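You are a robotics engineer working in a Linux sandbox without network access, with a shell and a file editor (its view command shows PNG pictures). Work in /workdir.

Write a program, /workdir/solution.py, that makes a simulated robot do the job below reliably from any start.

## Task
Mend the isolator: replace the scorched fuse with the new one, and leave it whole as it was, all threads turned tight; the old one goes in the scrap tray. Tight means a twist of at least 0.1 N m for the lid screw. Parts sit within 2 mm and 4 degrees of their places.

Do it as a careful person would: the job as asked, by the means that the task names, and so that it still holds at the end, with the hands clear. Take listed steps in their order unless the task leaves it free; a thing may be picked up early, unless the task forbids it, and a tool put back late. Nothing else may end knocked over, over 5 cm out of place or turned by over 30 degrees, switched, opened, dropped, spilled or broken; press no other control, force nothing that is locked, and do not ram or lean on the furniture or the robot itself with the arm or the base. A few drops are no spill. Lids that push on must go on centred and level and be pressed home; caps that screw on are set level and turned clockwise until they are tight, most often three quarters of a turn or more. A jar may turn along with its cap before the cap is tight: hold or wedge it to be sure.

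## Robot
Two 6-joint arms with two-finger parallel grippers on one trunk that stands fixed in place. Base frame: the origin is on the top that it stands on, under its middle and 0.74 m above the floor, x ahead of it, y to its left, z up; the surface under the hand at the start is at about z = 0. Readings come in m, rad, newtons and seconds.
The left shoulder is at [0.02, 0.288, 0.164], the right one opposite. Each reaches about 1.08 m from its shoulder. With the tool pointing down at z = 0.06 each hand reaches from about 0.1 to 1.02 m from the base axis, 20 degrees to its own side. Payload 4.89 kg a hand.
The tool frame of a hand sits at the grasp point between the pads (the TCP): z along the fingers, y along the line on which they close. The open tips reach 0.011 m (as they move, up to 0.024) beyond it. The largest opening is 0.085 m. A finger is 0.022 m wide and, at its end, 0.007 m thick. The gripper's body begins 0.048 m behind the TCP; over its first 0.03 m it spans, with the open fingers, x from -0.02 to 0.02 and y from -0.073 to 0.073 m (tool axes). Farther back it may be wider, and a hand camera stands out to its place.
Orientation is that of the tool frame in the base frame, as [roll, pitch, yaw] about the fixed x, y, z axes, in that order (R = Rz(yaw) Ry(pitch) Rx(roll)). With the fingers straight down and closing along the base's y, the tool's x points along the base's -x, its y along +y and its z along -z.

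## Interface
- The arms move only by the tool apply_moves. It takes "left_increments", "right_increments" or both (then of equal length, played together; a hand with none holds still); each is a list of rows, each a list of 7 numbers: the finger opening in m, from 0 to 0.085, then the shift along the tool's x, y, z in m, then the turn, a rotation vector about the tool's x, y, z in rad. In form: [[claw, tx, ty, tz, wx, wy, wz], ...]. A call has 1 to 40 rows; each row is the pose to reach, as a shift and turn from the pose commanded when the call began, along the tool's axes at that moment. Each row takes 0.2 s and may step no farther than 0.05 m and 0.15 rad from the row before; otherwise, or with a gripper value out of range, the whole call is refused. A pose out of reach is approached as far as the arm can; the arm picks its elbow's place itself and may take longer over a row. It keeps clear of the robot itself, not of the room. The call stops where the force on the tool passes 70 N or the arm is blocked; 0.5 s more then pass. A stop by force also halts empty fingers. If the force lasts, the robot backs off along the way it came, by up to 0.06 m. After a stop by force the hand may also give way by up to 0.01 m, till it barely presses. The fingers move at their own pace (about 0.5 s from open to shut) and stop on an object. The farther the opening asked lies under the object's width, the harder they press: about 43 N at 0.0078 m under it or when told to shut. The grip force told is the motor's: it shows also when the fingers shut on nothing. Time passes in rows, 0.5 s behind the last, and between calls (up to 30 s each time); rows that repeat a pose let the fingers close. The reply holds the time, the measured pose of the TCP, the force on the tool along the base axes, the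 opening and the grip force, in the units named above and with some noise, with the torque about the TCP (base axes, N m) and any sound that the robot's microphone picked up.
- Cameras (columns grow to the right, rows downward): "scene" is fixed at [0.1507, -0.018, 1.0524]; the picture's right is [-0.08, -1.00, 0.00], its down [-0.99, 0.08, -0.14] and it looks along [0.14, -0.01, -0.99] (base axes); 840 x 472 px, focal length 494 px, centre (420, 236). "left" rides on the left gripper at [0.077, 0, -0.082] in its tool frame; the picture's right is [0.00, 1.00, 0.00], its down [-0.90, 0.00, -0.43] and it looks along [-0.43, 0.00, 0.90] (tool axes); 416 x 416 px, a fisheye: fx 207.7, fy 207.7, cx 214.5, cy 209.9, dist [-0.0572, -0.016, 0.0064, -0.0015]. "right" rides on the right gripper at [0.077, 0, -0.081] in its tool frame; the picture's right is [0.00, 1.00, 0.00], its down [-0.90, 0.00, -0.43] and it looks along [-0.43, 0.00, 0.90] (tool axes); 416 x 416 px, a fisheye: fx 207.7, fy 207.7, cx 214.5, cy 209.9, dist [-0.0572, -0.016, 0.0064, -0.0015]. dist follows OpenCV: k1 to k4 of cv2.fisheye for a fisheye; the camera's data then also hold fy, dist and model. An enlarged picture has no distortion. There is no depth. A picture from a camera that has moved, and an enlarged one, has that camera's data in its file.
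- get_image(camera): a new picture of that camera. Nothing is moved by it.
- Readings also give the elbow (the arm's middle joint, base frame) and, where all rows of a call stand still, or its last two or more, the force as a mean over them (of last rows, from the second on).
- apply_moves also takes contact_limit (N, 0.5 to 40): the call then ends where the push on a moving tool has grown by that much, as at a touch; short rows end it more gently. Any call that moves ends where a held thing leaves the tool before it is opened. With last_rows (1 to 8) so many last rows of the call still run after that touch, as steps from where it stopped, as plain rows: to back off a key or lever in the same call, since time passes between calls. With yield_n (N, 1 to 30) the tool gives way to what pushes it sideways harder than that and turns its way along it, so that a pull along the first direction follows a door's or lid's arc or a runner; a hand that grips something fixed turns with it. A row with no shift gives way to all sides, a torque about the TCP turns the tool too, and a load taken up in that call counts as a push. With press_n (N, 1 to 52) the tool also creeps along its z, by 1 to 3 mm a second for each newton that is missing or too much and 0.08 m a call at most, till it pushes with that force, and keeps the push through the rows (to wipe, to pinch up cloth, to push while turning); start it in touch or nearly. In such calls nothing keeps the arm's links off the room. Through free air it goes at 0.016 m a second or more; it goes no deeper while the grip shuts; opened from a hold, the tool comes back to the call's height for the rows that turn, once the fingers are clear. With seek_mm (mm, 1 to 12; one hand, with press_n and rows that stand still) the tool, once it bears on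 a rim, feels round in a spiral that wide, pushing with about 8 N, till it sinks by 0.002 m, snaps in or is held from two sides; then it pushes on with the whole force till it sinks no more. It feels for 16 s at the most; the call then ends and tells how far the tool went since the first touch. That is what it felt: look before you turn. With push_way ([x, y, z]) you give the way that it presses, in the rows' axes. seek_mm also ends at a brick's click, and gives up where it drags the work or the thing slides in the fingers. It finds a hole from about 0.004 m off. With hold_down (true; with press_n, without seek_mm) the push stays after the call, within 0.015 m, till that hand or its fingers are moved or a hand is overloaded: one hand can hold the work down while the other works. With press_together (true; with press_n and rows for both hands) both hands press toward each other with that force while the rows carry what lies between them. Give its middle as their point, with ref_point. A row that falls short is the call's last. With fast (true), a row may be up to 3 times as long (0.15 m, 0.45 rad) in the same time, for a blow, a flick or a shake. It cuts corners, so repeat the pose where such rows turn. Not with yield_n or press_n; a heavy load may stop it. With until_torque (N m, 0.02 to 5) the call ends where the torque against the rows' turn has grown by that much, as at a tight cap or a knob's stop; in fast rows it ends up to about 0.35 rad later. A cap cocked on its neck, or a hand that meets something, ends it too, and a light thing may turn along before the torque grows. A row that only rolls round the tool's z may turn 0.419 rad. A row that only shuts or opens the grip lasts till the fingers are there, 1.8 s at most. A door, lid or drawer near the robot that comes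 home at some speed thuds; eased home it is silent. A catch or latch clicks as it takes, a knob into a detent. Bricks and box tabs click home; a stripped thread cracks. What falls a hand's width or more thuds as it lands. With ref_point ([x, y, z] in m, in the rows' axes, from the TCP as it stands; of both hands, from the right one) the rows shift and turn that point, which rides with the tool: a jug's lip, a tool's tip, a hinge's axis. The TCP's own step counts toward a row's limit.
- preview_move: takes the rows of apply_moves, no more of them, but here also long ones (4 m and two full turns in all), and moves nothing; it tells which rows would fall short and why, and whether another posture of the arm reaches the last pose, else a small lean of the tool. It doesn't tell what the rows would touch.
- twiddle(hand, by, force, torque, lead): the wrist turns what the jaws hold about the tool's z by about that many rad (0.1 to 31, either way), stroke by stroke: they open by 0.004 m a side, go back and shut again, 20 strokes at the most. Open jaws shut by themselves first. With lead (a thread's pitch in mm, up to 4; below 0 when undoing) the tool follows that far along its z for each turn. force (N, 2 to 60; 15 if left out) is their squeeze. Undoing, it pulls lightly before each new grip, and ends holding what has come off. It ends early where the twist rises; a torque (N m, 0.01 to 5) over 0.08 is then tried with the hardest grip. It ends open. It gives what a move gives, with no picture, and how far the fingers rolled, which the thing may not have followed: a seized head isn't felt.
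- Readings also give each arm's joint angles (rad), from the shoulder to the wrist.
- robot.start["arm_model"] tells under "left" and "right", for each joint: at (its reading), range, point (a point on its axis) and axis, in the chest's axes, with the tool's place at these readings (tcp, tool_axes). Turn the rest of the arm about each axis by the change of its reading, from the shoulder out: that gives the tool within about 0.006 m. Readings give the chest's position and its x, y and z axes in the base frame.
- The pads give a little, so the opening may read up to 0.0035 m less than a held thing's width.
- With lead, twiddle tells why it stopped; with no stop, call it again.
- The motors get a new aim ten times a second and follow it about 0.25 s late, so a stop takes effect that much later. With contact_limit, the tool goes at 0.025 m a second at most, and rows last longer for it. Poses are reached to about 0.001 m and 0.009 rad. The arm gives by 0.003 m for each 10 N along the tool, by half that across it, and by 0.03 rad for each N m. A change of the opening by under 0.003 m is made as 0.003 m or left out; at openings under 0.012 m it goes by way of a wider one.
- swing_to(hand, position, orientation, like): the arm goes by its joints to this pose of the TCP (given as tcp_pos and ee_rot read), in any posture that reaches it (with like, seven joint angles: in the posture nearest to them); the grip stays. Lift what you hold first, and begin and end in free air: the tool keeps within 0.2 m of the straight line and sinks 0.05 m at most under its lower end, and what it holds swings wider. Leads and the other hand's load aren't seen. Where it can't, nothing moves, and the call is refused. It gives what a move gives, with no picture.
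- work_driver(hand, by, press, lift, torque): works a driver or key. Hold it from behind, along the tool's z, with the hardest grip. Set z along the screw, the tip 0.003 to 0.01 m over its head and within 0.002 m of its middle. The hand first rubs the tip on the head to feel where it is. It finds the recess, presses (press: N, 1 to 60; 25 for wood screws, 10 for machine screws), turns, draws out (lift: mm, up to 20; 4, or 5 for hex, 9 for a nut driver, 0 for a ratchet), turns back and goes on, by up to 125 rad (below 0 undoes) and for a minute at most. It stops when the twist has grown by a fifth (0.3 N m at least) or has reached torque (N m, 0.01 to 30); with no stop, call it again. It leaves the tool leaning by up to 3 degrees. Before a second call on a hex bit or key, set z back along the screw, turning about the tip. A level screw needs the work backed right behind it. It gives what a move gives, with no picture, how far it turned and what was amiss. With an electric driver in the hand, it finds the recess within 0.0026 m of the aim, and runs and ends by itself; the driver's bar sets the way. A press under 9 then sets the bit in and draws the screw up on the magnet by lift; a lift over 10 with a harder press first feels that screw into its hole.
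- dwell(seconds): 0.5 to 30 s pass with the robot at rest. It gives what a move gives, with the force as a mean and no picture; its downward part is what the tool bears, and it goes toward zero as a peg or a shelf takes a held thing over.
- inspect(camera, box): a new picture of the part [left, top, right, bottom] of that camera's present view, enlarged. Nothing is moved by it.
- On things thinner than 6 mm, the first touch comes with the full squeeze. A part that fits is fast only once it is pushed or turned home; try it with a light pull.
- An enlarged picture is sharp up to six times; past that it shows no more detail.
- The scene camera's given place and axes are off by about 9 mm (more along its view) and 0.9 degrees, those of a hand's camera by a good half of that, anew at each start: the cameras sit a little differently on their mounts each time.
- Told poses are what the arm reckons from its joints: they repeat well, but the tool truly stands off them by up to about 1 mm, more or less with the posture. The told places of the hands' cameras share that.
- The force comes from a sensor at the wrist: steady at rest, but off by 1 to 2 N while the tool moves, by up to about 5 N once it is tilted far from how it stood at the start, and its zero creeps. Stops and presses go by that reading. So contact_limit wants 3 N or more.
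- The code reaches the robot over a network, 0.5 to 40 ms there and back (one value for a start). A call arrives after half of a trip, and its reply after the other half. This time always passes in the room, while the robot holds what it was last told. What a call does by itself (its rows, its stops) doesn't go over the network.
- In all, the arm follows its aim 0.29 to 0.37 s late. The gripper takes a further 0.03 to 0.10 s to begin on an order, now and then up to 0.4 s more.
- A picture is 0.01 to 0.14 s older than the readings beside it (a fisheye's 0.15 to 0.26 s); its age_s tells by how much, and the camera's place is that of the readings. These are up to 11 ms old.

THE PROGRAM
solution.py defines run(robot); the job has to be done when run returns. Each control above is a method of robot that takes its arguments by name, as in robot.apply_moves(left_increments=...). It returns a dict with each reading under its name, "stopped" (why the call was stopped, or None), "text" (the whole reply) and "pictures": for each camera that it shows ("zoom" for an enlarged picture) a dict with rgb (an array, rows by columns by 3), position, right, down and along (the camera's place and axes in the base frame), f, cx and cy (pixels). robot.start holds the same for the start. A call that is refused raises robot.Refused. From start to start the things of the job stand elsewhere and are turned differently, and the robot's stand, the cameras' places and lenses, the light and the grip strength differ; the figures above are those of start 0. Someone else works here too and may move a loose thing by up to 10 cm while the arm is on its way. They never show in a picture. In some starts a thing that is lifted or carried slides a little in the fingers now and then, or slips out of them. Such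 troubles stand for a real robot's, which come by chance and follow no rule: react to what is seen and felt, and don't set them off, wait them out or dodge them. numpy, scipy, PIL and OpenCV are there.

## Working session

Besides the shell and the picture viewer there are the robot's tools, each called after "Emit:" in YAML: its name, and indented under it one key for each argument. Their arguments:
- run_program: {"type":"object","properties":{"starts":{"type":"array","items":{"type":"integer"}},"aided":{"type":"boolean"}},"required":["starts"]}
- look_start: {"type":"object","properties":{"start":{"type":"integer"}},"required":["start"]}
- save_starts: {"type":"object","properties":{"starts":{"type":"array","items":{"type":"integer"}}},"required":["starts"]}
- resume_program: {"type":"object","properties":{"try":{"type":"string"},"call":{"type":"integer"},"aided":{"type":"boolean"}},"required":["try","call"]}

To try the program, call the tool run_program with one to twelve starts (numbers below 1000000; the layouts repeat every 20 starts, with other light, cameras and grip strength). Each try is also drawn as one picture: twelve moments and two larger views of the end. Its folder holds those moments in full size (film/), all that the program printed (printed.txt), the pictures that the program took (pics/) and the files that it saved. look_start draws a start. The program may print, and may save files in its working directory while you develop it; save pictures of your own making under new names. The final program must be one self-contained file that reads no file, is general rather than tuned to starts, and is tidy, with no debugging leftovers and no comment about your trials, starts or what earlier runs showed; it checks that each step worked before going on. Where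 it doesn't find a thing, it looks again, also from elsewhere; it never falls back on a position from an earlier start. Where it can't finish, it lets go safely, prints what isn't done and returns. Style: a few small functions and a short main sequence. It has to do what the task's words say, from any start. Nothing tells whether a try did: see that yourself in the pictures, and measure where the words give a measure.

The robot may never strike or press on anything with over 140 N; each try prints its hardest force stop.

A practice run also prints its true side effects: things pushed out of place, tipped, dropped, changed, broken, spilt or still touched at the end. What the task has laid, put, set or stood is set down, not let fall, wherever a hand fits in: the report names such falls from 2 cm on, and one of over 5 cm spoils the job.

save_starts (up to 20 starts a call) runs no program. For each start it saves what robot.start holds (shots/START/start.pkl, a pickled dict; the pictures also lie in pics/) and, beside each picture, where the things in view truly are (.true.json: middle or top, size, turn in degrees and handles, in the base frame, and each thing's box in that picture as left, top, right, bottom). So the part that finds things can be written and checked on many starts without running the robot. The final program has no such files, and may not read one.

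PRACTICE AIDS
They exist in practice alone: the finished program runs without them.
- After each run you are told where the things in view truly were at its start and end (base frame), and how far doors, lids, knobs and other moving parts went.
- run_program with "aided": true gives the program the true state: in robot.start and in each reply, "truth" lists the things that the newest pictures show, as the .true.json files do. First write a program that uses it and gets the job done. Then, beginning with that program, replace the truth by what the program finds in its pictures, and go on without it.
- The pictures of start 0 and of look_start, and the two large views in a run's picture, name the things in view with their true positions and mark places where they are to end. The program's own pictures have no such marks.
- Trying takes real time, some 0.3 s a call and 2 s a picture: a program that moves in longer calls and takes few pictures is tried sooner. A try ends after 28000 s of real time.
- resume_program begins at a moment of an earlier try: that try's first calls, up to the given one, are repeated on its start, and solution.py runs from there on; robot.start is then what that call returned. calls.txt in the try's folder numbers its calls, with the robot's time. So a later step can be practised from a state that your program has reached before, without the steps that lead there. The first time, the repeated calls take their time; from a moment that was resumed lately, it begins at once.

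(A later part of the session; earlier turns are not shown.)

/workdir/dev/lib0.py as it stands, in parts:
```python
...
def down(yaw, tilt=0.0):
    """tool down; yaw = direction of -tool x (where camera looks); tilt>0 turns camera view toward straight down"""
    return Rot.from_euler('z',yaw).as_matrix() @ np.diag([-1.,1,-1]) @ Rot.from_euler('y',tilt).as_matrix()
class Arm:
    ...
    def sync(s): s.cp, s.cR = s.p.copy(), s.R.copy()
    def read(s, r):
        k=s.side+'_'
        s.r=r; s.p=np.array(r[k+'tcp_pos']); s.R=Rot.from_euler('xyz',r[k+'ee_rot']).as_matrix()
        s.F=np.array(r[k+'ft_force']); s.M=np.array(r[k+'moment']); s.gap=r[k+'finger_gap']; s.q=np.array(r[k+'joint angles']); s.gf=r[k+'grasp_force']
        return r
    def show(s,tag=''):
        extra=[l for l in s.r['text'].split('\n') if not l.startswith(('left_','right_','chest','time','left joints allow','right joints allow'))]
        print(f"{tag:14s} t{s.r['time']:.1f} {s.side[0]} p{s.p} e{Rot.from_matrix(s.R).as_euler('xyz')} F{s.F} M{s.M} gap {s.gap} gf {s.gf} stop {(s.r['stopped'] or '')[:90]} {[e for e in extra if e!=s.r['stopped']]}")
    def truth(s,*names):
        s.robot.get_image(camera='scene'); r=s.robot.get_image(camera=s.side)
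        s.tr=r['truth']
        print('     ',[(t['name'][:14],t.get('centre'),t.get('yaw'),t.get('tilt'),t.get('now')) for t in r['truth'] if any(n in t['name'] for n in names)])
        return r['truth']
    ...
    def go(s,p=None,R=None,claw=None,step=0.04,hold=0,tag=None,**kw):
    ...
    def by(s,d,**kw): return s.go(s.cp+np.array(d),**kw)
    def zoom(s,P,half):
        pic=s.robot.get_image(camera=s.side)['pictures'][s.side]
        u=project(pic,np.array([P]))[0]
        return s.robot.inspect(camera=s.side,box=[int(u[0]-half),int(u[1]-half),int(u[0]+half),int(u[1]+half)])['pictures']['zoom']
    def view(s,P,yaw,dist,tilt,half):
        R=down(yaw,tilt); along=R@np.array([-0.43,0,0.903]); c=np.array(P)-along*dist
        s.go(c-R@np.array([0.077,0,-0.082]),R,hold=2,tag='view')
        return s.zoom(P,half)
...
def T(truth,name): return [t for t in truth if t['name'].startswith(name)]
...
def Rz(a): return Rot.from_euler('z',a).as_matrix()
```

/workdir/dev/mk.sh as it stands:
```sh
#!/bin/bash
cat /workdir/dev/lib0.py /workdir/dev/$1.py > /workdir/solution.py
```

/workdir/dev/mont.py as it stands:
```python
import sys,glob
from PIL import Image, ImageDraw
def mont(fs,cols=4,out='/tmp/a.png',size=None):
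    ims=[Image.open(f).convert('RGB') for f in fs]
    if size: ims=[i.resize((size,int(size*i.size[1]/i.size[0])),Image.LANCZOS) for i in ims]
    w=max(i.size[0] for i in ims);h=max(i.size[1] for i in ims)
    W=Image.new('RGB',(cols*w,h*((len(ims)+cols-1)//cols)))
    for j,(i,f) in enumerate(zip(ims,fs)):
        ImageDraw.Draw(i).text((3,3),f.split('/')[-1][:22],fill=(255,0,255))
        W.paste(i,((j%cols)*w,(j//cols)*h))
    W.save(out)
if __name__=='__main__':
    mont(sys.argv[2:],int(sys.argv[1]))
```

```bash
cd /workdir; grep -v "^\[{" runs/012_start0/printed.txt | grep -v "^   " | cut -c1-200; python3 dev/mont.py 5 runs/012_start0/pics/*zoom.png
```

```text
above          t132.4 r p[ 0.232  -0.1542  0.2503] e[-3.137  0.002  3.138] F[ 0.1  0.1 -3.1] M[-0.03 -0.01  0.02] gap 0.0452 gf 39.7 stop  []
driver         t219.2 r p[ 0.2312 -0.1553  0.2479] e[-3.14   0.01   3.138] F[-1.2  0.  -3.1] M[-0.02 -0.18  0.  ] gap 0.044 gf 36.0 stop it comes no further out ['turned: 0.0', 'stopped: it comes no f
home           t228.2 r p[ 0.4352 -0.4058  0.1921] e[3.141 0.002 1.883] F[-1.4 -0.8 -2. ] M[-0.07 -0.1   0.01] gap 0.044 gf 34.7 stop stopped in row 17 (right hand): the force on the tool changed by a
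grip           t232.6 r p[ 0.434  -0.4048  0.2004] e[3.141 0.002 1.883] F[-0.9 -0.5 -0.9] M[ 0.06 -0.15 -0.01] gap 0.042 gf 43.0 stop  []
grip           t237.1 r p[ 0.4342 -0.405   0.2076] e[3.14  0.002 1.883] F[-0.3 -0.3  2. ] M[ 0.05  0.01 -0.01] gap 0.042 gf 42.8 stop  []
grip           t241.4 r p[ 0.4346 -0.4049  0.2146] e[3.14  0.002 1.883] F[-0.1  0.4  0.1] M[-0.06 -0.03 -0.03] gap 0.042 gf 42.4 stop  []
at             t249.4 r p[ 0.231  -0.1548  0.0833] e[-3.14   0.001  3.141] F[-0.6 -0.1  0.1] M[-0.01 -0.08  0.01] gap 0.0248 gf 0.0 stop  []
grip           t251.2 r p[ 0.231  -0.1547  0.0835] e[-3.14   0.001  3.141] F[-0.6 -0.6  0. ] M[ 0.06 -0.1  -0.01] gap 0.0104 gf 25.9 stop  []
stand          t260.0 r p[ 0.3141 -0.275   0.0474] e[-3.14   0.002  3.141] F[-1.1  0.3  0.2] M[-0.04 -0.21  0.02] gap 0.0104 gf 25.6 stop stopped in row 10 (right hand): the force on the tool changed 
at             t269.2 r p[0.2149 0.0207 0.084 ] e[3.138 0.    3.14 ] F[-1.2 -0.6  0.6] M[ 0.07 -0.18  0.  ] gap 0.0252 gf 0.0 stop  []
grip           t270.9 r p[0.2149 0.0207 0.084 ] e[3.138 0.    3.14 ] F[-1.3 -0.1  0.1] M[-0.01 -0.19  0.01] gap 0.0104 gf 21.0 stop  []
stand          t280.2 r p[ 0.3155 -0.2346  0.048 ] e[3.138 0.    3.14 ] F[-0.7 -0.1  0.8] M[ 0.   -0.17  0.01] gap 0.0104 gf 19.8 stop stopped in row 10 (right hand): the force on the tool changed by 
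down           t290.1 r p[ 0.2224 -0.0577  0.0809] e[-3.14   0.001  1.672] F[-0.3  0.1 -0.4] M[-0.04 -0.06  0.  ] gap 0.0304 gf 0.1 stop  []
grip           t291.8 r p[ 0.2223 -0.0578  0.081 ] e[-3.14   0.     1.672] F[-1.3  0.   0.6] M[-0.21 -0.19 -0.06] gap 0.012 gf 43.3 stop  []
lift           t293.7 r p[ 0.2224 -0.0577  0.093 ] e[-3.14   0.001  1.672] F[-0.5 -0.6 -1.3] M[ 0.08 -0.08 -0.03] gap 0.012 gf 42.5 stop  []
lift           t294.8 r p[ 0.2223 -0.0578  0.1529] e[-3.14   0.001  1.672] F[-1.1 -0.4 -2.1] M[ 0.05 -0.17 -0.03] gap 0.012 gf 42.8 stop  []
set            t300.7 r p[0.4988 0.0308 0.035 ] e[3.141 0.    1.672] F[-2.4 -1.3  4.1] M[-0.19 -0.17 -0.1 ] gap 0.012 gf 42.5 stop stopped in row 8 (right hand): the force on the tool changed by as mu
view           t307.3 r p[ 0.2582 -0.0643  0.2236] e[-3.14  -0.445 -3.044] F[-1.2 -2.1 -2.2] M[ 0.29  0.01 -0.08] gap 0.03 gf 0.0 stop  []
view           t309.6 r p[ 0.2045 -0.0498  0.1473] e[ 3.14  -0.005 -3.042] F[-0.4 -0.2  0. ] M[ 0.   -0.07  0.01] gap 0.03 gf 0.0 stop  []
view           t313.2 r p[ 0.2204 -0.0308  0.1473] e[-3.136  0.     1.674] F[-1.2 -0.7 -0.6] M[ 0.07 -0.22  0.  ] gap 0.03 gf 0.1 stop  []
```

View /tmp/a.png

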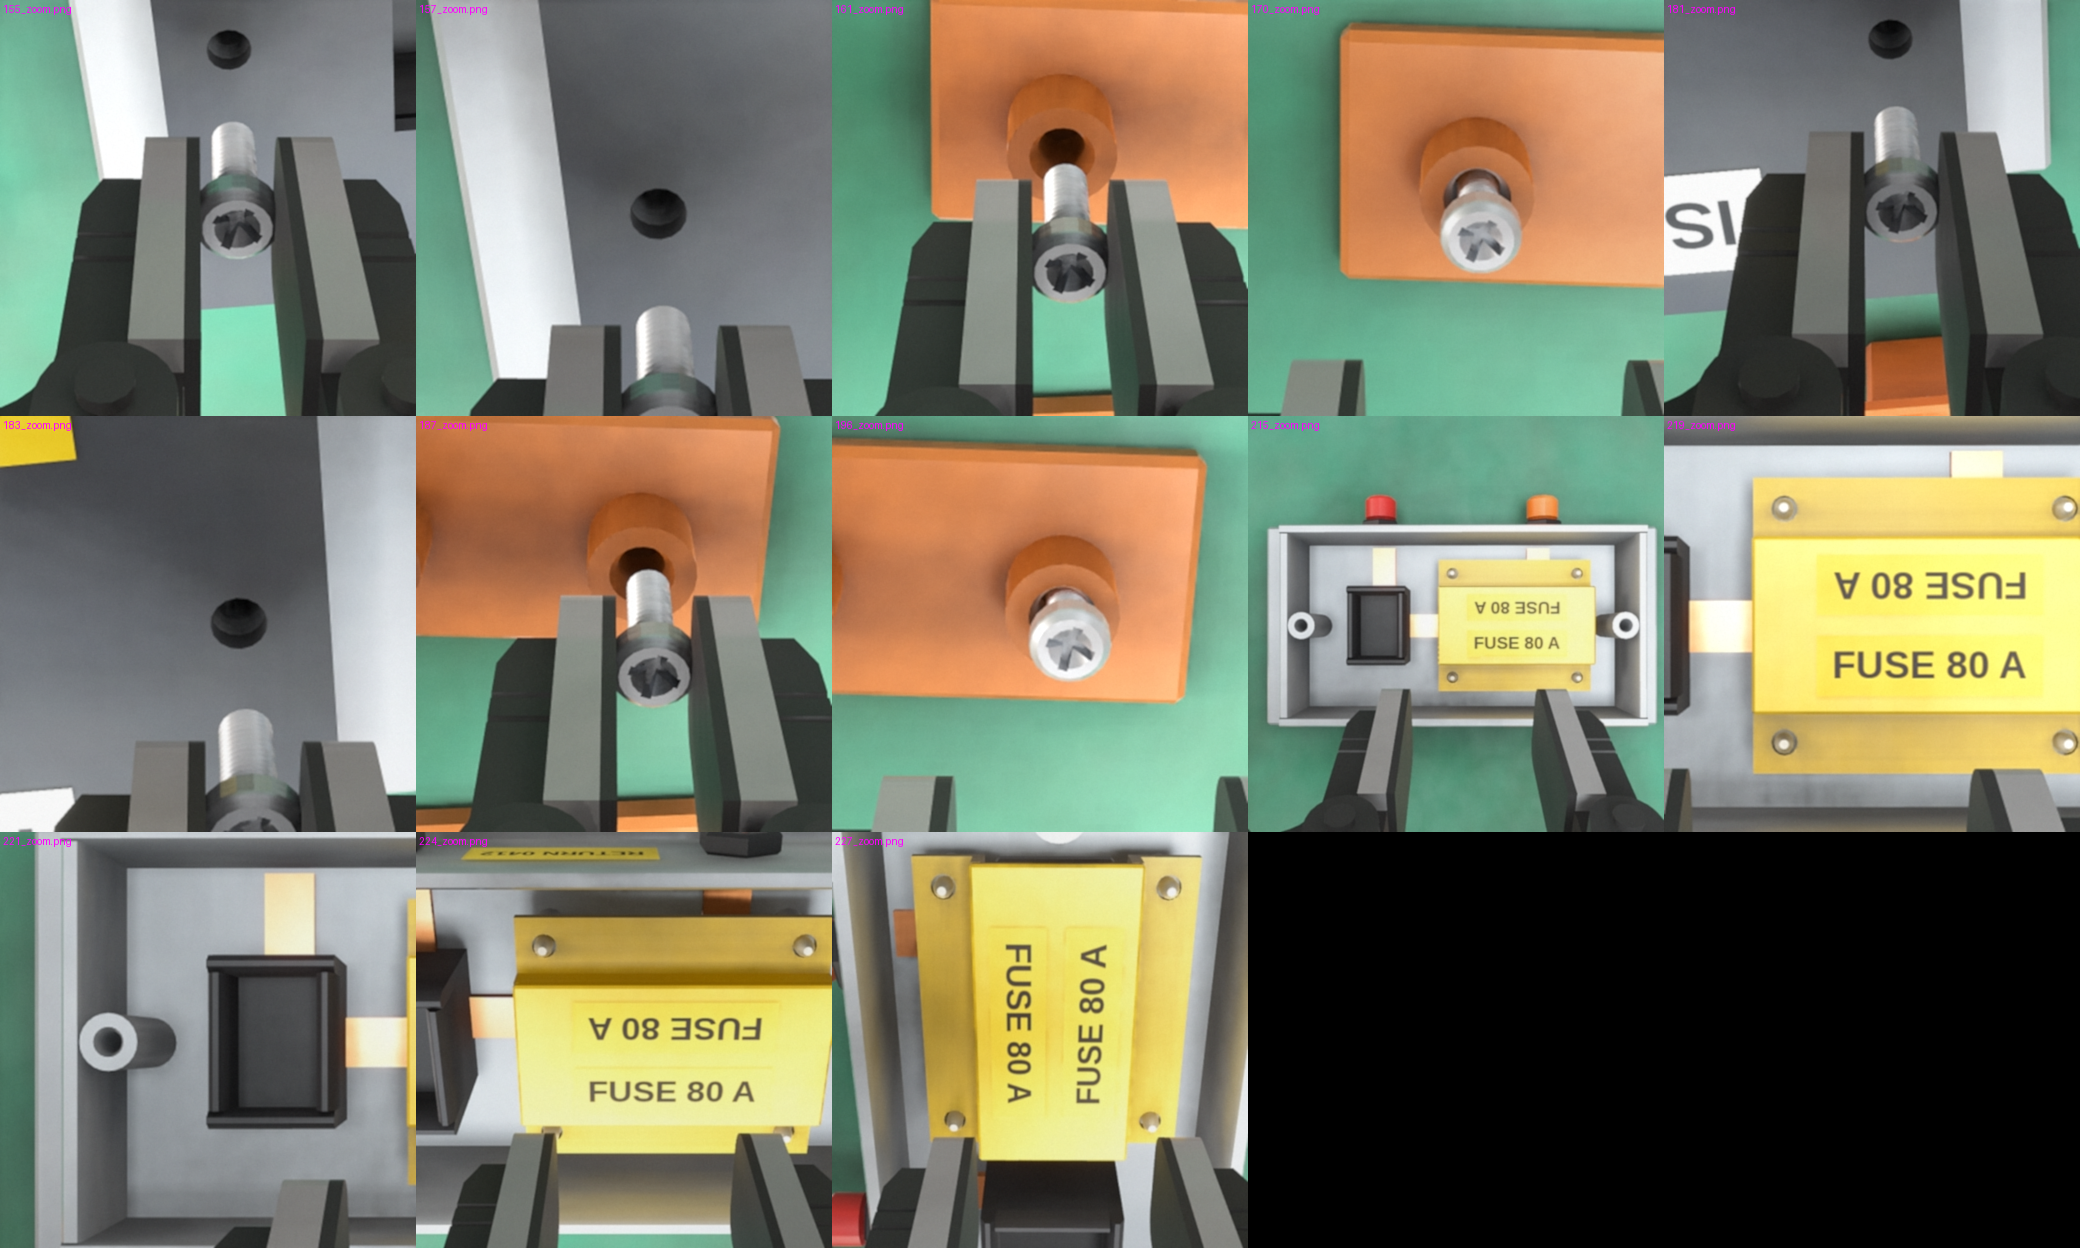

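```bash
cd /workdir; tail -1 runs/012_start0/calls.txt; cat > dev/e8.py <<'E'
def run(robot):
    a=Arm(robot,'right'); l=Arm(robot,'left'); a.claw=0.03
    c=np.array([0.2235,-0.0675,0]); y=np.radians(-84.3)
    L=lambda x,yy,z: c+Rz(y)@[x,yy,z]
    a.go(L(-0.03,0,0.1),down(y),claw=0.056)
    a.go(L(-0.03,0,0.05),contact_limit=4,step=0.004,tag='down')
    a.go(a.cp+[0,0,0.0035]); a.zoom(L(-0.03,0,0.04),70)
    a.go(claw=0.04,hold=3,tag='grip')
    for k in range(4):
        a.by([0,0,0.003],step=0.002,tag='lift',hold=2); a.truth('guard')
    a.by([0,0,0.06]); a.zoom(a.p+[0,0,-0.03],75)
    a.go([0.22,0.17,0.13]); a.go([0.22,0.17,0.04]); a.go([0.22,0.17,0.015],contact_limit=4,step=0.002,tag='set')
    a.go(claw=0.06,hold=2); a.by([0,0,0.15],claw=0.085); a.truth('guard')
    a.view([0.22,0.17,0.005],y,0.22,0,55)
    a.view(L(0,0,0.03),y+np.pi/2,0.3,0.443,75)
    print([t for t in a.truth('xx') if 'fuse' in t['name']])
    a.zoom(L(-0.03,0,0.03),36)
    a.view(L(-0.03,0,0.03),y+np.pi/2,0.22,0,50)
    a.view(L(-0.03,0,0.03),y,0.22,0,50)
    a.view(L(-0.03,0,0.03),y,0.2,-0.4,45)
    a.go(L(-0.03,0,0.15),down(y))
E
dev/mk.sh e8
```

```text
206 313.2 s inspect
```

Emit:
resume_program:
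  try: "012_start0"
  call: 206
  aided: true

```text
start 0: the program ran to its end; ended at 351 s after 48 calls; force stops 0; side effects: none; picture: runs/013_start0/film.png
truly, at the start (base frame, m): isolator middle [0.219, -0.066, 0.026], turned -84.0 degrees; isolator lid middle [0.225, -0.065, 0.059], turned -84.0 degrees; new fuse middle [0.46, -0.15, 0.011], turned -80.0 degrees; lid screw middle [0.216, 0.023, 0.049], turned -84.0 degrees; lid screw middle [0.235, -0.152, 0.049], turned -84.0 degrees; orange service plug middle [0.231, -0.113, 0.057], turned -84.0 degrees; scrap top [0.37, 0.185, 0.004], turned -88.0 degrees; electric cross screwdriver middle [0.434, -0.406, 0.159], turned -72.0 degrees; way bar (green end pushed in: it drives in; red: o middle [0.429, -0.407, 0.108], slid to 0.005 (shut -0.005, open 0.005); leaflet middle [0.692, -0.159, 0.133], turned -90.0 degrees; electric cross screwdriver shaft middle [0.435, -0.406, 0.055], turned to -0.0 degrees (shut 0.0, open 360.0); tool block middle [0.435, -0.405, 0.035], turned -72.0 degrees; fuse rest middle [0.4, -0.255, 0.009], turned -87.0 degrees; scrap tray middle [0.37, 0.185, 0.011], turned -88.0 degrees; screw stand middle [0.315, -0.255, 0.009], turned -92.0 degrees
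truly, at the end (base frame, m): isolator middle [0.217, -0.068, 0.026], turned -84.0 degrees; yellow fuse guard middle [0.219, 0.17, 0.007], turned -84.0 degrees; isolator lid middle [0.499, 0.022, 0.013], turned -84.0 degrees; new fuse middle [0.46, -0.15, 0.011], turned -80.0 degrees; lid screw middle [0.315, -0.234, 0.017], turned -109.0 degrees; lid screw middle [0.315, -0.275, 0.017], turned -28.0 degrees; orange service plug middle [0.349, 0.03, 0.027], turned -84.0 degrees; scorched fuse middle [0.221, -0.037, 0.028], turned -84.0 degrees; scrap top [0.37, 0.185, 0.004], turned -88.0 degrees; screw stand middle [0.315, -0.255, 0.009], turned -92.0 degrees; scrap tray middle [0.37, 0.185, 0.011], turned -88.0 degrees; fuse rest middle [0.4, -0.255, 0.009], turned -87.0 degrees; electric cross screwdriver middle [0.436, -0.408, 0.159], turned -72.0 degrees; way bar (green end pushed in: it drives in; red: o middle [0.44, -0.405, 0.109], slid to -0.005 (shut -0.005, open 0.005); electric cross screwdriver shaft middle [0.435, -0.405, 0.055], turned to 15929.1 degrees (shut 0.0, open 360.0); tool block middle [0.435, -0.405, 0.035], turned -72.0 degrees
truly, parts that move: way bar (green end pushed in: it drives in; red: o slides from -5 (shut) to 5 (open) mm: 5 at the start, -5 to 5 on the way, -5 at the end; electric cross screwdriver shaft turns from 0 (shut) to 360 (open) degrees: -0 at the start, -0 to 15929.1 on the way, 15929.1 at the end
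0.221  -0.0371  0.0558] e[3.138 0.    1.665] F[-0.6 -0.5  0.1] M[ 0.05 -0.1  -0.01] gap 0.044 gf 16.5 stop  []
lift           t322.1 r p[ 0.221  -0.0369  0.0592] e[3.138 0.002 1.665] F[-0.7 -0.8 -0.4] M[ 0.1  -0.12 -0.01] gap 0.044 gf 17.1 stop  []
      [('yellow fuse gu', [0.221, -0.037, 0.04], -84.0, 0, None)]
lift           t323.7 r p[ 0.2212 -0.0373  0.062 ] e[3.138 0.002 1.665] F[-1.2 -0.4 -0.5] M[ 0.04 -0.18  0.  ] gap 0.044 gf 16.7 stop  []
      [('yellow fuse gu', [0.221, -0.037, 0.043], -84.0, 0, None)]
lift           t325.3 r p[ 0.2211 -0.0372  0.0649] e[3.138 0.002 1.665] F[-0.4 -0.5 -1.1] M[ 0.05 -0.05 -0.01] gap 0.044 gf 16.7 stop  []
      [('yellow fuse gu', [0.221, -0.037, 0.046], -84.0, 0, None)]
lift           t326.9 r p[ 0.2208 -0.0373  0.0682] e[3.138 0.002 1.665] F[-0.5 -0.6 -0.8] M[ 0.08 -0.11 -0.01] gap 0.044 gf 15.9 stop  []
      [('yellow fuse gu', [0.221, -0.037, 0.049], -84.0, 0, None)]
set            t334.0 r p[0.2195 0.1699 0.0256] e[3.138 0.002 1.665] F[-0.3 -0.9  1. ] M[-0.01 -0.05  0.  ] gap 0.044 gf 16.4 stop stopped in row 10 (right hand): the force on the tool changed by as much as was asked; the []
      [('yellow fuse gu', [0.219, 0.17, 0.007], -84.0, 0, None)]
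view           t338.6 r p[0.2181 0.1873 0.1217] e[3.136 0.    1.674] F[-0.6 -0.3 -0.3] M[ 0.01 -0.1   0.  ] gap 0.0852 gf 0.1 stop  []
view           t342.2 r p[ 0.258  -0.0644  0.2231] e[ 3.138 -0.445 -3.042] F[-1.2 -2.3 -1.5] M[ 0.29 -0.04 -0.08] gap 0.0852 gf 0.1 stop  []
      []
[{'name': 'yellow fuse guard', 'centre': [0.219, 0.17, 0.007], 'size': [0.088, 0.076, 0.014], 'yaw': -84.0, 'tilt': 0, 'foot_top_z': [0.0, 0.014]}, {'name': 'new fuse', 'centre': [0.46, -0.15, 0.011], 'size': [0.058, 0.022, 0.022], 'yaw': -80.0, 'tilt': 0, 'foot_top_z': [0.0, 0.022]}, {'name': 'scorched fuse', 'centre': [0.221, -0.037, 0.028], 'size': [0.058, 0.022, 0.022], 'yaw': -84.0, 'tilt': 0, 'foot_top_z': [0.017, 0.038]}, {'name': 'fuse rest', 'centre': [0.4, -0.255, 0.009], 'size': [0.076, 0.052, 0.017], 'yaw': -87.0, 'tilt': 0, 'foot_top_z': [0.0, 0.017]}]
view           t344.4 r p[ 0.2038 -0.0394  0.1472] e[-3.1412  0.001  -3.04  ] F[-0.4 -0.9 -0.5] M[ 0.12 -0.08 -0.01] gap 0.0852 gf 0.1 stop  []
view           t348.0 r p[ 0.2192 -0.0205  0.1465] e[-3.14  -0.002  1.67 ] F[-1.  -0.6 -0.7] M[ 0.06 -0.16 -0.01] gap 0.0852 gf 0.1 stop  []
view           t349.8 r p[0.2166 0.0089 0.1174] e[-3.14   0.4    1.676] F[-1.4  0.  -0.5] M[-0.04 -0.31  0.07] gap 0.0852 gf 0.1 stop  []
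```

```bash
cd /workdir; head -3 runs/013_start0/printed.txt | cut -c1-200; python3 dev/mont.py 4 runs/013_start0/pics/*zoom.png; tail -1 runs/013_start0/calls.txt
```

```text
down           t317.9 r p[ 0.2208 -0.037   0.0528] e[3.138 0.002 1.665] F[-0.8  0.   1.5] M[ 0.   -0.12  0.01] gap 0.0564 gf 0.3 stop stopped in row 13 (right hand): the force on the tool changed by a
grip           t320.6 r p[ 0.221  -0.0371  0.0558] e[3.138 0.    1.665] F[-0.6 -0.5  0.1] M[ 0.05 -0.1  -0.01] gap 0.044 gf 16.5 stop  []
lift           t322.1 r p[ 0.221  -0.0369  0.0592] e[3.138 0.002 1.665] F[-0.7 -0.8 -0.4] M[ 0.1  -0.12 -0.01] gap 0.044 gf 17.1 stop  []
254 351.2 s apply_moves
```

View /tmp/a.png

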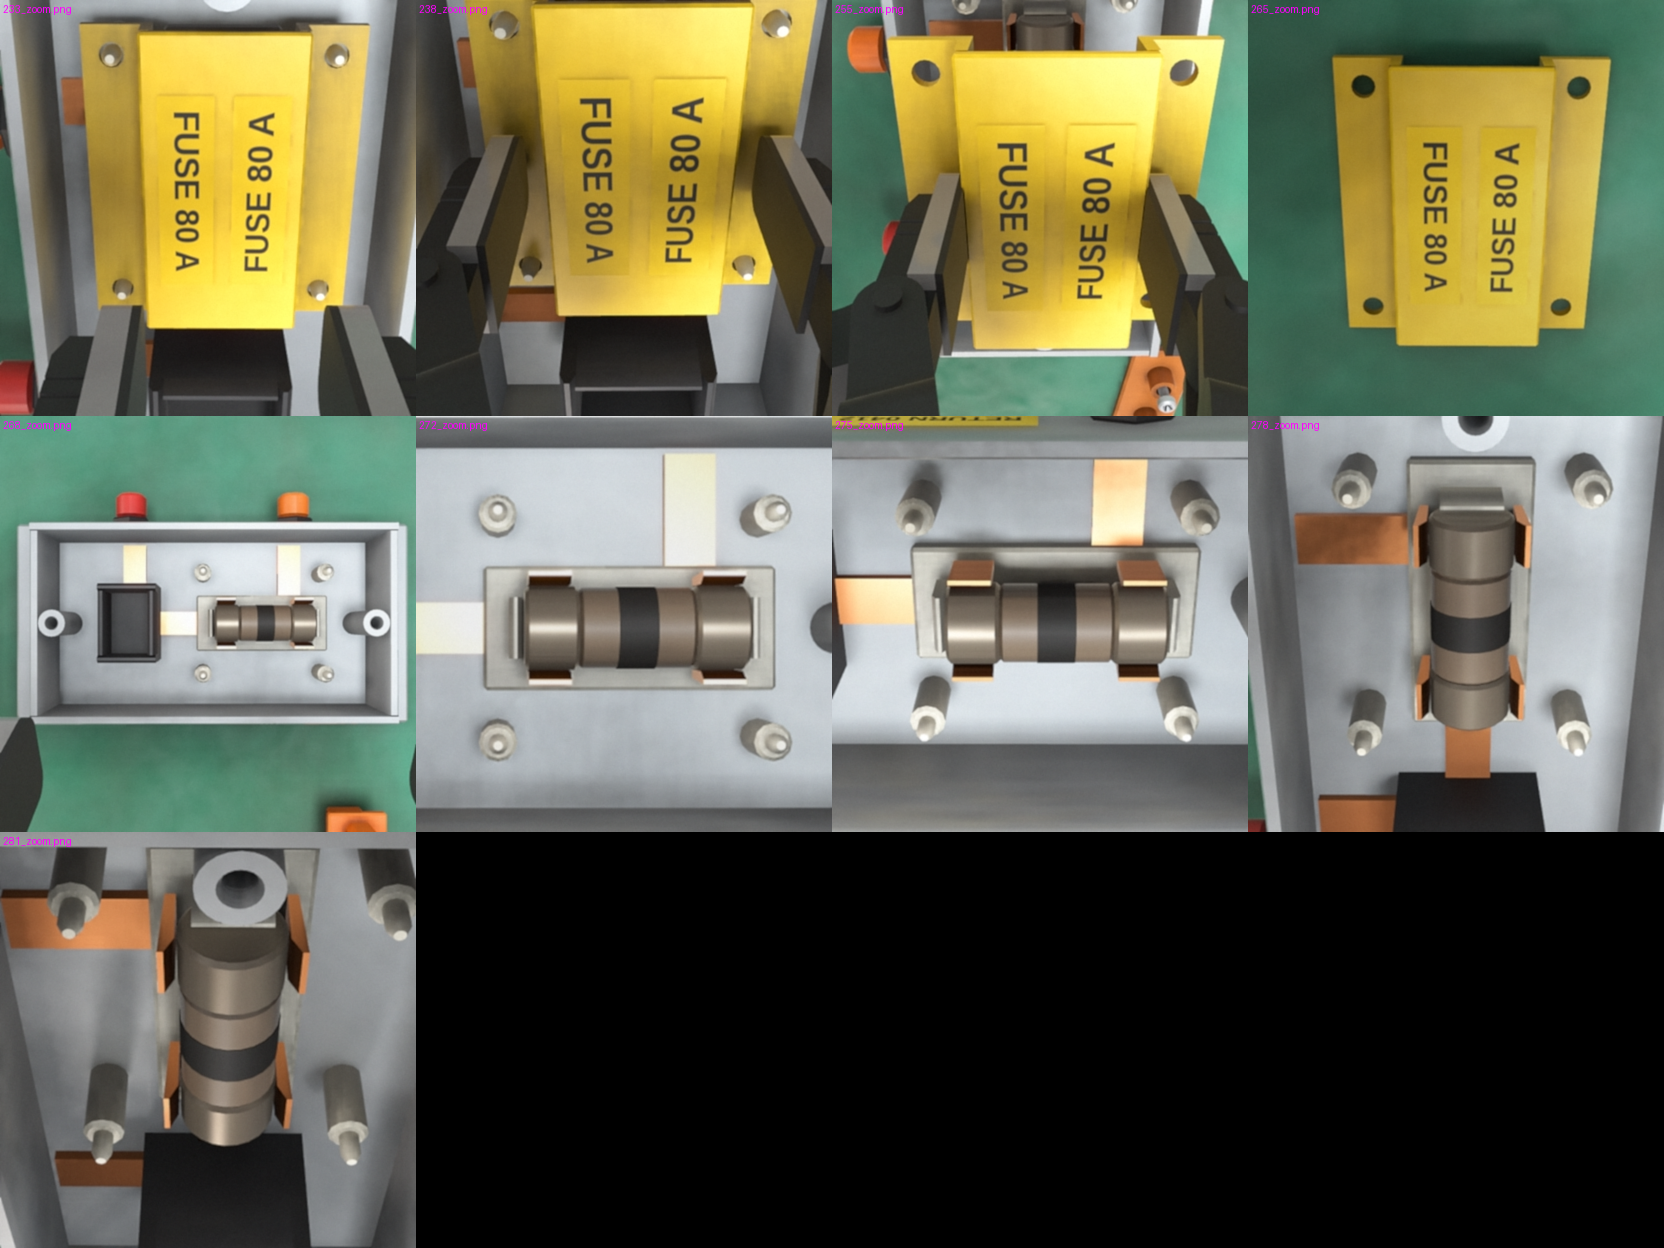

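```bash
cd /workdir; cat > dev/e9.py <<'E'
def run(robot):
    a=Arm(robot,'right'); l=Arm(robot,'left'); a.claw=0.03
    c=np.array([0.2237,-0.0672,0]); y=np.radians(-84.3)
    L=lambda x,yy,z: c+Rz(y)@[x,yy,z]
    a.go(L(-0.03,0,0.15),down(y+np.pi/2),claw=0.036)
    a.go(L(-0.03,0,0.15),down(y+np.pi),claw=0.036)
    a.go(L(-0.03,0,0.07))
    a.go(L(-0.03,0,0.042),contact_limit=4,step=0.004,tag='down')
    R=down(y,-0.6)
    tip=L(-0.094,0,0.058)
    l.go(tip+[0,0,0.02]-R[:,2]*0.15,R,claw=0,tag='pre')
    l.go(tip+[0,0,0.02]-R[:,2]*0.024,R,claw=0,tag='pre')
    l.by([0,0,-0.04],contact_limit=5,step=0.003,tag='touch')
    l.go(hold=6,press_n=40,push_way=list(R.T@[0,0,-1]),hold_down=True,tag='hold'); l.truth('isolator')
    l.zoom(tip,60)
    a.go(claw=0.0,hold=3,tag='grip')
    for k in range(10):
        r=a.by([0,0,0.0015],step=0.002,tag='pull',hold=2); print('        ',r['left_ft_force'])
    a.truth('isolator','scorched')
    l.read(r); l.sync(); l.by([0,0,0.04],step=0.01,tag='off'); l.go([0.35,0.4,0.35],down(0))
    a.by([0,0,0.08]); a.go([0.37,0.185,0.15]); a.go([0.37,0.185,0.045]); a.go([0.37,0.185,0.02],contact_limit=4,step=0.002,tag='set')
    a.go(claw=0.036,hold=2); a.by([0,0,0.15]); a.truth('scorched','isolator')
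    a.view(L(-0.03,0,0.03),y+np.pi,0.22,0,50)
    a.view(L(-0.03,0,0.03),y+np.pi/2,0.22,0,50)
    a.go([0.46,-0.15,0.15],down(np.radians(-80)),claw=0.045); a.go([0.46,-0.15,0.05]); a.go([0.46,-0.15,0.0255],contact_limit=4,tag='at')
    a.go(claw=0.0,hold=3,tag='grip'); a.by([0,0,0.1]); a.truth('new'); a.zoom(a.p+[0,0,-0.015],60)
    a.go(L(-0.03,0,0.13),down(y)); a.go(L(-0.03,0,0.07),hold=2); a.zoom(a.p+[0,0,-0.015],60)
    a.go(L(-0.03,0,0.035),contact_limit=4,step=0.002,tag='touch'); a.truth('new')
    for k in range(10):
        r=a.by([0,0,-0.0015],step=0.002,tag='push',hold=2); a.truth('new')
        if a.F[2]>45: break
    a.by([0,0,0.0015*k*0.7])
    a.go(claw=0.036,hold=2); a.by([0,0,0.1]); a.truth('new','isolator')
    a.view(L(-0.03,0,0.03),y,0.22,0,50)
E
dev/mk.sh e9
```

```text
(no output)
```

Emit:
resume_program:
  try: "013_start0"
  call: 254
  aided: true

```text
start 0: the program ran to its end; ended at 443 s after 95 calls; force stops 0; side effects: none; picture: runs/014_start0/film.png
truly, at the start (base frame, m): isolator middle [0.219, -0.066, 0.026], turned -84.0 degrees; isolator lid middle [0.225, -0.065, 0.059], turned -84.0 degrees; new fuse middle [0.46, -0.15, 0.011], turned -80.0 degrees; lid screw middle [0.216, 0.023, 0.049], turned -84.0 degrees; lid screw middle [0.235, -0.152, 0.049], turned -84.0 degrees; orange service plug middle [0.231, -0.113, 0.057], turned -84.0 degrees; scrap top [0.37, 0.185, 0.004], turned -88.0 degrees; electric cross screwdriver middle [0.434, -0.406, 0.159], turned -72.0 degrees; way bar (green end pushed in: it drives in; red: o middle [0.429, -0.407, 0.108], slid to 0.005 (shut -0.005, open 0.005); leaflet middle [0.692, -0.159, 0.133], turned -90.0 degrees; electric cross screwdriver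 shaft middle [0.435, -0.406, 0.055], turned to -0.0 degrees (shut 0.0, open 360.0); tool block middle [0.435, -0.405, 0.035], turned -72.0 degrees; fuse rest middle [0.4, -0.255, 0.009], turned -87.0 degrees; scrap tray middle [0.37, 0.185, 0.011], turned -88.0 degrees; screw stand middle [0.315, -0.255, 0.009], turned -92.0 degrees
truly, at the end (base frame, m): isolator middle [0.217, -0.068, 0.026], turned -84.0 degrees; yellow fuse guard middle [0.219, 0.17, 0.007], turned -84.0 degrees; isolator lid middle [0.499, 0.022, 0.013], turned -84.0 degrees; new fuse middle [0.22, -0.037, 0.027], turned -84.0 degrees; lid screw middle [0.315, -0.234, 0.017], turned -109.0 degrees; orange service plug middle [0.349, 0.03, 0.027], turned -84.0 degrees; scorched fuse middle [0.37, 0.185, 0.015], turned -84.0 degrees; scrap top [0.37, 0.185, 0.004], turned -88.0 degrees; screw stand middle [0.315, -0.255, 0.009], turned -92.0 degrees; scrap tray middle [0.37, 0.185, 0.011], turned -88.0 degrees; fuse rest middle [0.4, -0.255, 0.009], turned -87.0 degrees; electric cross screwdriver middle [0.436, -0.408, 0.159], turned -72.0 degrees
truly, parts that move: way bar (green end pushed in: it drives in; red: o slides from -5 (shut) to 5 (open) mm: 5 at the start, -5 to 5 on the way, -5 at the end; electric cross screwdriver shaft turns from 0 (shut) to 360 (open) degrees: -0 at the start, -0 to 15929.1 on the way, 15929.1 at the end
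212 gf 43.1 stop stopped in row 13 (right hand): the force on the tool changed by as much as was asked; the []
      [('new fuse', [0.22, -0.037, 0.034], -84.0, 0, None)]
push           t424.4 r p[ 0.2207 -0.0376  0.0489] e[-3.141  0.     1.67 ] F[ 2.7 -1.1 -0.9] M[ 0.06 -0.14  0.05] gap 0.0212 gf 42.8 stop  []
      [('new fuse', [0.22, -0.037, 0.034], -84.0, 0, None)]
push           t425.8 r p[ 0.2207 -0.0376  0.0489] e[-3.141  0.001  1.67 ] F[ 1.7 -2.4  5.1] M[ 0.04 -0.16  0.06] gap 0.0212 gf 43.3 stop  []
      [('new fuse', [0.22, -0.037, 0.034], -84.0, 0, None)]
push           t427.3 r p[ 0.2207 -0.0375  0.0488] e[-3.141  0.001  1.67 ] F[ 1.2 -2.7  7.3] M[-0.02 -0.13  0.05] gap 0.0212 gf 42.2 stop  []
      [('new fuse', [0.22, -0.037, 0.034], -84.0, 0, None)]
push           t428.7 r p[ 0.2206 -0.0373  0.0479] e[ 3.14  -0.002  1.671] F[ 0.5 -0.7 10.3] M[ 0.08 -0.15  0.04] gap 0.0212 gf 43.0 stop  []
      [('new fuse', [0.22, -0.037, 0.033], -84.0, 0, None)]
push           t430.1 r p[ 0.2206 -0.0373  0.0478] e[ 3.14  -0.002  1.671] F[ 0.1 -1.  13.2] M[ 0.01 -0.12  0.04] gap 0.0212 gf 42.8 stop  []
      [('new fuse', [0.22, -0.037, 0.033], -84.0, 0, None)]
push           t431.5 r p[ 0.2206 -0.0375  0.0432] e[3.14  0.    1.671] F[0.7 0.2 7.7] M[-0.02 -0.12  0.05] gap 0.0212 gf 42.9 stop  ['heard: snap']
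      [('new fuse', [0.22, -0.037, 0.028], -84.0, 0, None)]
push           t432.9 r p[ 0.2206 -0.0375  0.0432] e[ 3.14  -0.002  1.671] F[0.5 0.  9.8] M[ 0.03 -0.19  0.03] gap 0.0212 gf 42.7 stop  []
      [('new fuse', [0.22, -0.037, 0.028], -84.0, 0, None)]
push           t434.3 r p[ 0.2208 -0.0373  0.0416] e[ 3.14  -0.002  1.671] F[ 0.6 -0.2  8.9] M[ 0.04 -0.16  0.04] gap 0.0212 gf 42.6 stop  []
      [('new fuse', [0.22, -0.037, 0.027], -84.0, 0, None)]
push           t435.7 r p[ 0.2208 -0.0373  0.0416] e[3.14  0.    1.671] F[ 0.1 -0.2 12.6] M[-0.08 -0.16  0.04] gap 0.0212 gf 43.1 stop  []
      [('new fuse', [0.22, -0.037, 0.027], -84.0, 0, None)]
push           t437.2 r p[ 0.2208 -0.0373  0.0415] e[3.138 0.    1.671] F[-1.4 -1.3 16.8] M[-0.22 -0.2   0.01] gap 0.0212 gf 42.3 stop  []
      [('new fuse', [0.22, -0.037, 0.027], -84.0, 0, None)]
      [('isolator', [0.217, -0.068, 0.026], -84.0, 0, None), ('isolator lid', [0.499, 0.022, 0.013], -84.0, 0, None), ('new fuse', [0.22, -0.037, 0.027], -84.0, 0, None)]
view           t442.8 r p[ 0.218  -0.0199  0.1478] e[3.1412 0.     1.672 ] F[-0.9 -1.4 -0.5] M[ 0.21 -0.16 -0.02] gap 0.036 gf 0.0 stop  []
```

```bash
cd /workdir; head -38 runs/014_start0/printed.txt | cut -c1-170; python3 dev/mont.py 6 runs/014_start0/pics/*zoom.png; tail -1 runs/014_start0/calls.txt
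```

```text
down           t360.7 r p[ 0.2201 -0.0379  0.0419] e[-3.141 -0.003 -1.473] F[-0.3 -0.3 -0.2] M[ 0.04 -0.07  0.  ] gap 0.036 gf 0.1 stop  []
pre            t363.8 l p[0.2056 0.1107 0.2019] e[3.14  0.601 1.672] F[0.5 1.2 0.1] M[-0.12  0.05 -0.07] gap 0.0 gf 34.8 stop  []
pre            t365.3 l p[0.2131 0.04   0.0976] e[3.1412 0.599  1.676 ] F[ 0.4  1.1 -1. ] M[-0.18  0.03 -0.06] gap 0.0 gf 34.7 stop  []
touch          t367.9 l p[0.2129 0.0402 0.075 ] e[-3.1412  0.6     1.676 ] F[ 0.   1.3 -0.3] M[-0.12  0.   -0.03] gap 0.0 gf 35.1 stop stopped in row 10 (left hand): the 
hold           t370.0 l p[0.2129 0.0408 0.0748] e[3.14  0.62  1.672] F[-4.5  9.8 42.1] M[-0.34  0.26 -0.04] gap 0.0 gf 34.8 stop  []
      [('isolator', [0.217, -0.068, 0.026], -84.0, 0, None), ('isolator lid', [0.499, 0.022, 0.013], -84.0, 0, None)]
grip           t371.9 r p[ 0.2208 -0.0377  0.0422] e[-3.138 -0.003 -1.473] F[ 2.4  0.1 -0.1] M[ 0.   -0.08  0.02] gap 0.0216 gf 42.9 stop  []
pull           t373.2 r p[ 0.2208 -0.0377  0.0422] e[-3.138 -0.003 -1.473] F[ 4.4  0.  -4. ] M[ 0.08 -0.07  0.03] gap 0.0216 gf 42.6 stop  []
         [-4.4, 9.6, 42.4]
pull           t374.6 r p[ 0.2208 -0.0377  0.0422] e[-3.138 -0.003 -1.473] F[ 5.2  1.5 -9.3] M[ 0.06 -0.14  0.02] gap 0.0216 gf 42.6 stop  []
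         [-4.3, 9.7, 42.3]
pull           t375.9 r p[ 0.2208 -0.0377  0.0422] e[-3.138 -0.003 -1.473] F[  5.8   2.2 -12.3] M[ 0.09 -0.14  0.02] gap 0.0216 gf 43.1 stop  []
         [-4.3, 9.7, 42.4]
pull           t377.2 r p[ 0.2199 -0.0376  0.0482] e[-3.14  -0.003 -1.473] F[-1.3 -0.6 -1.2] M[ 0.08 -0.2  -0.01] gap 0.0216 gf 43.2 stop  ['heard: pop']
         [-4.5, 10.0, 42.5]
pull           t378.5 r p[ 0.2197 -0.0376  0.049 ] e[-3.14  -0.003 -1.473] F[-1.2 -0.5 -1.2] M[ 0.06 -0.19 -0.01] gap 0.0216 gf 42.9 stop  []
         [-4.2, 9.9, 42.0]
pull           t379.8 r p[ 0.2198 -0.0376  0.0512] e[-3.14  -0.003 -1.473] F[-1.2 -0.4 -1.4] M[ 0.04 -0.18 -0.01] gap 0.0216 gf 42.5 stop  []
         [-4.3, 10.0, 42.2]
pull           t381.1 r p[ 0.2197 -0.0376  0.0521] e[-3.14  -0.003 -1.473] F[-1.1 -0.4 -1.2] M[ 0.06 -0.17 -0.01] gap 0.0216 gf 42.8 stop  []
         [-4.5, 10.2, 42.4]
pull           t382.4 r p[ 0.2196 -0.0377  0.0538] e[-3.14  -0.003 -1.473] F[-1.4 -0.1 -2. ] M[ 0.01 -0.21 -0.03] gap 0.0216 gf 42.5 stop  []
         [-4.4, 10.0, 42.4]
pull           t383.7 r p[ 0.2196 -0.0379  0.0556] e[-3.14  -0.003 -1.473] F[-1.7 -0.5 -1.7] M[ 0.07 -0.24 -0.02] gap 0.0212 gf 42.6 stop  []
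         [-4.3, 10.0, 42.5]
pull           t385.0 r p[ 0.2197 -0.0376  0.0569] e[-3.14  -0.003 -1.473] F[-1.3 -0.4 -1.4] M[ 0.05 -0.2  -0.01] gap 0.0212 gf 42.8 stop  []
         [-4.4, 10.2, 42.4]
      [('isolator', [0.217, -0.068, 0.026], -84.0, 0, None), ('isolator lid', [0.499, 0.022, 0.013], -84.0, 0, None), ('scorched fuse', [0.219, -0.037, 0.042], -84.0, 0, 
off            t386.9 l p[0.2129 0.0392 0.1016] e[3.141 0.6   1.675] F[ 0.4  0.8 -0.7] M[-0.14  0.01 -0.07] gap 0.0 gf 34.6 stop  []
set            t397.2 r p[0.3705 0.1848 0.0296] e[-3.14  -0.003 -1.473] F[-1.2 -0.5  0.2] M[ 0.04 -0.16  0.  ] gap 0.0212 gf 43.3 stop stopped in row 11 (right hand): the
      [('isolator', [0.217, -0.068, 0.026], -84.0, 0, None), ('isolator lid', [0.499, 0.022, 0.013], -84.0, 0, None), ('scorched fuse', [0.37, 0.185, 0.015], -84.0, 0, No
view           t403.1 r p[ 0.2219 -0.0555  0.1466] e[-3.14  -0.003 -1.473] F[-0.9 -0.8  0.5] M[ 0.1  -0.14 -0.02] gap 0.036 gf 0.0 stop  []
view           t406.7 r p[ 0.2027 -0.0394  0.1468] e[-3.136  0.    -3.038] F[-1.1 -0.5 -1. ] M[ 0.07 -0.17 -0.01] gap 0.036 gf 0.0 stop  []
at             t412.9 r p[ 0.4586 -0.1505  0.0254] e[3.14  0.001 1.745] F[-1.5 -0.6 -0.2] M[ 0.08 -0.22 -0.01] gap 0.0452 gf 0.0 stop  []
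grip           t414.6 r p[ 0.4586 -0.1505  0.0255] e[3.14  0.001 1.745] F[-1.2 -0.5  0.3] M[ 0.04 -0.16 -0.01] gap 0.0212 gf 42.9 stop  []
      [('new fuse', [0.459, -0.15, 0.111], -80.0, 0, None)]
touch          t423.0 r p[ 0.2207 -0.0376  0.0489] e[-3.14  0.    1.67] F[ 0.2 -0.4 -2. ] M[ 0.15 -0.17  0.05] gap 0.0212 gf 43.1 stop stopped in row 13 (right hand): the
      [('new fuse', [0.22, -0.037, 0.034], -84.0, 0, None)]
349 442.9 s inspect
```

View /tmp/a.png

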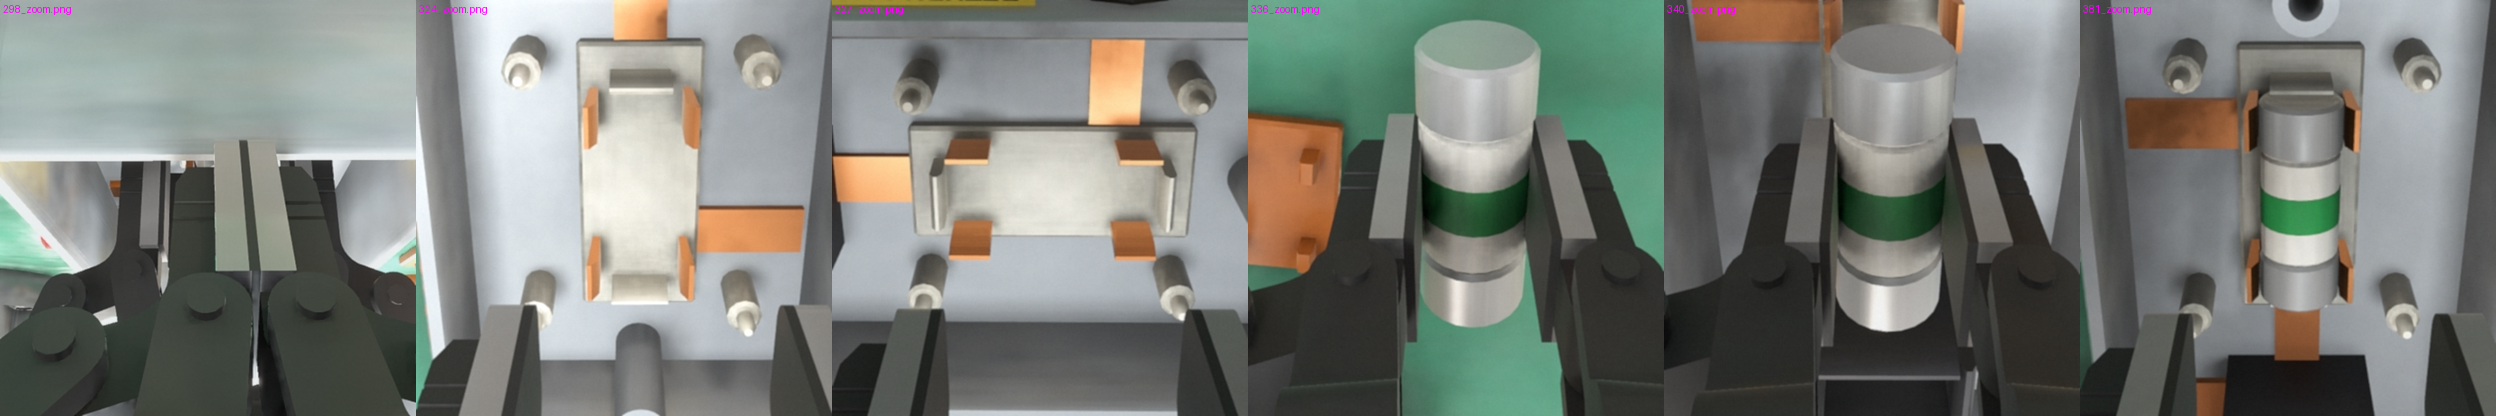

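```bash
cd /workdir; cat > dev/e10.py <<'E'
def run(robot):
    a=Arm(robot,'right'); l=Arm(robot,'left'); a.claw=0.056
    c=np.array([0.2237,-0.0672,0]); y=np.radians(-84.3)
    L=lambda x,yy,z: c+Rz(y)@[x,yy,z]
    a.go([0.2194,0.17,0.13],down(y)); a.go([0.2194,0.17,0.026],contact_limit=4,step=0.01); a.go(claw=0.04,hold=3,tag='grip')
    a.by([0,0,0.1]); a.go(L(-0.03,0,0.12)); a.go(L(-0.03,0,0.07),hold=2)
    a.go(L(-0.03,0,0.05),contact_limit=4,step=0.002,tag='guard'); a.truth('guard')
    a.go(claw=0.056,hold=2); a.by([0,0,0.1]); a.truth('guard')
    a.go([0.499,0.022,0.15],claw=0.03); a.go([0.499,0.022,0.06]); a.go([0.499,0.022,0.035],contact_limit=4,step=0.01); a.go(claw=0.0,hold=3,tag='grip')
    a.by([0,0,0.1]); a.go(L(0,0,0.14)); a.go(L(0,0,0.097),hold=2); a.zoom(a.p+[0,0,-0.03],110)
    a.go(L(0,0,0.075),contact_limit=4,step=0.002,tag='lid'); a.truth('isolator')
    a.go(claw=0.03,hold=2); a.by([0,0,0.08]); a.truth('isolator')
    a.view(L(0,0,0.055),y+np.pi/2,0.25,0,90)
    for s,h in ((L(0.088,0,0),(0.3148,-0.275)),(L(-0.088,0,0),(0.3152,-0.2343))):
        s=s[:2]
        a.go([*h,0.15],down(0),claw=0.025); a.go([*h,0.07]); a.go([*h,0.046],contact_limit=4,tag='at')
        a.go(claw=0.006,hold=3,tag='grip')
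        a.by([0,0,0.02],step=0.004); a.by([0,0,0.06]); a.truth('lid screw')
        a.go([*s,0.13]); a.go([*s,0.1],hold=2,tag='over'); a.zoom([*s,0.06],33)
        a.go([*s,0.07],contact_limit=4,step=0.002,tag='hole'); a.truth('lid screw','isolator')
        a.go(claw=0.025,hold=2); a.by([0,0,0.03]); a.truth('lid screw'); a.zoom([*s,0.06],33)
        a.by([0,0,0.05])
    dy=np.radians(-72)
    a.go([0.435,-0.406,0.3],down(dy),claw=0.07)
    a.go([0.435,-0.406,0.2],contact_limit=4,tag='over')
    a.go(claw=0.0,hold=3,tag='grip')
    a.by([0,0,0.1],step=0.02); a.go([0.36,-0.1,0.33],down(-np.pi/2),tag='meet'); a.truth('electric','way')
    bar=a.cp+[0,0,-0.092]
    R=down(-np.pi/2,-1.0)
    l.go(bar-R[:,2]*0.17,R,claw=0.085,hold=2,tag='pre')
    l.go(bar+[0,0,-0.005]-R[:,2]*0.005,R,hold=2,tag='at',contact_limit=4)
    l.by([-0.022,0,0],step=0.002,tag='push',hold=2); l.truth('way','electric cross screwdriver')
    l.go(bar+[0,0,-0.005]-R[:,2]*0.005); l.go(bar-R[:,2]*0.17); l.go([0.35,0.3,0.35],down(0))
    TIP=0.194
    for s in (L(0.088,0,0),L(-0.088,0,0)):
        a.go([s[0],s[1],0.1+TIP],down(0))
        a.go([s[0],s[1],0.07+TIP],hold=2,tag='above'); a.truth('lid screw','electric')
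        a.read(robot.work_driver(hand='right',by=60,press=10,lift=4,torque=0.4)); a.sync(); a.show('driver'); a.truth('lid screw','electric','isolator')
        a.by([0,0,0.03])
E
dev/mk.sh e10
```

```text
(no output)
```

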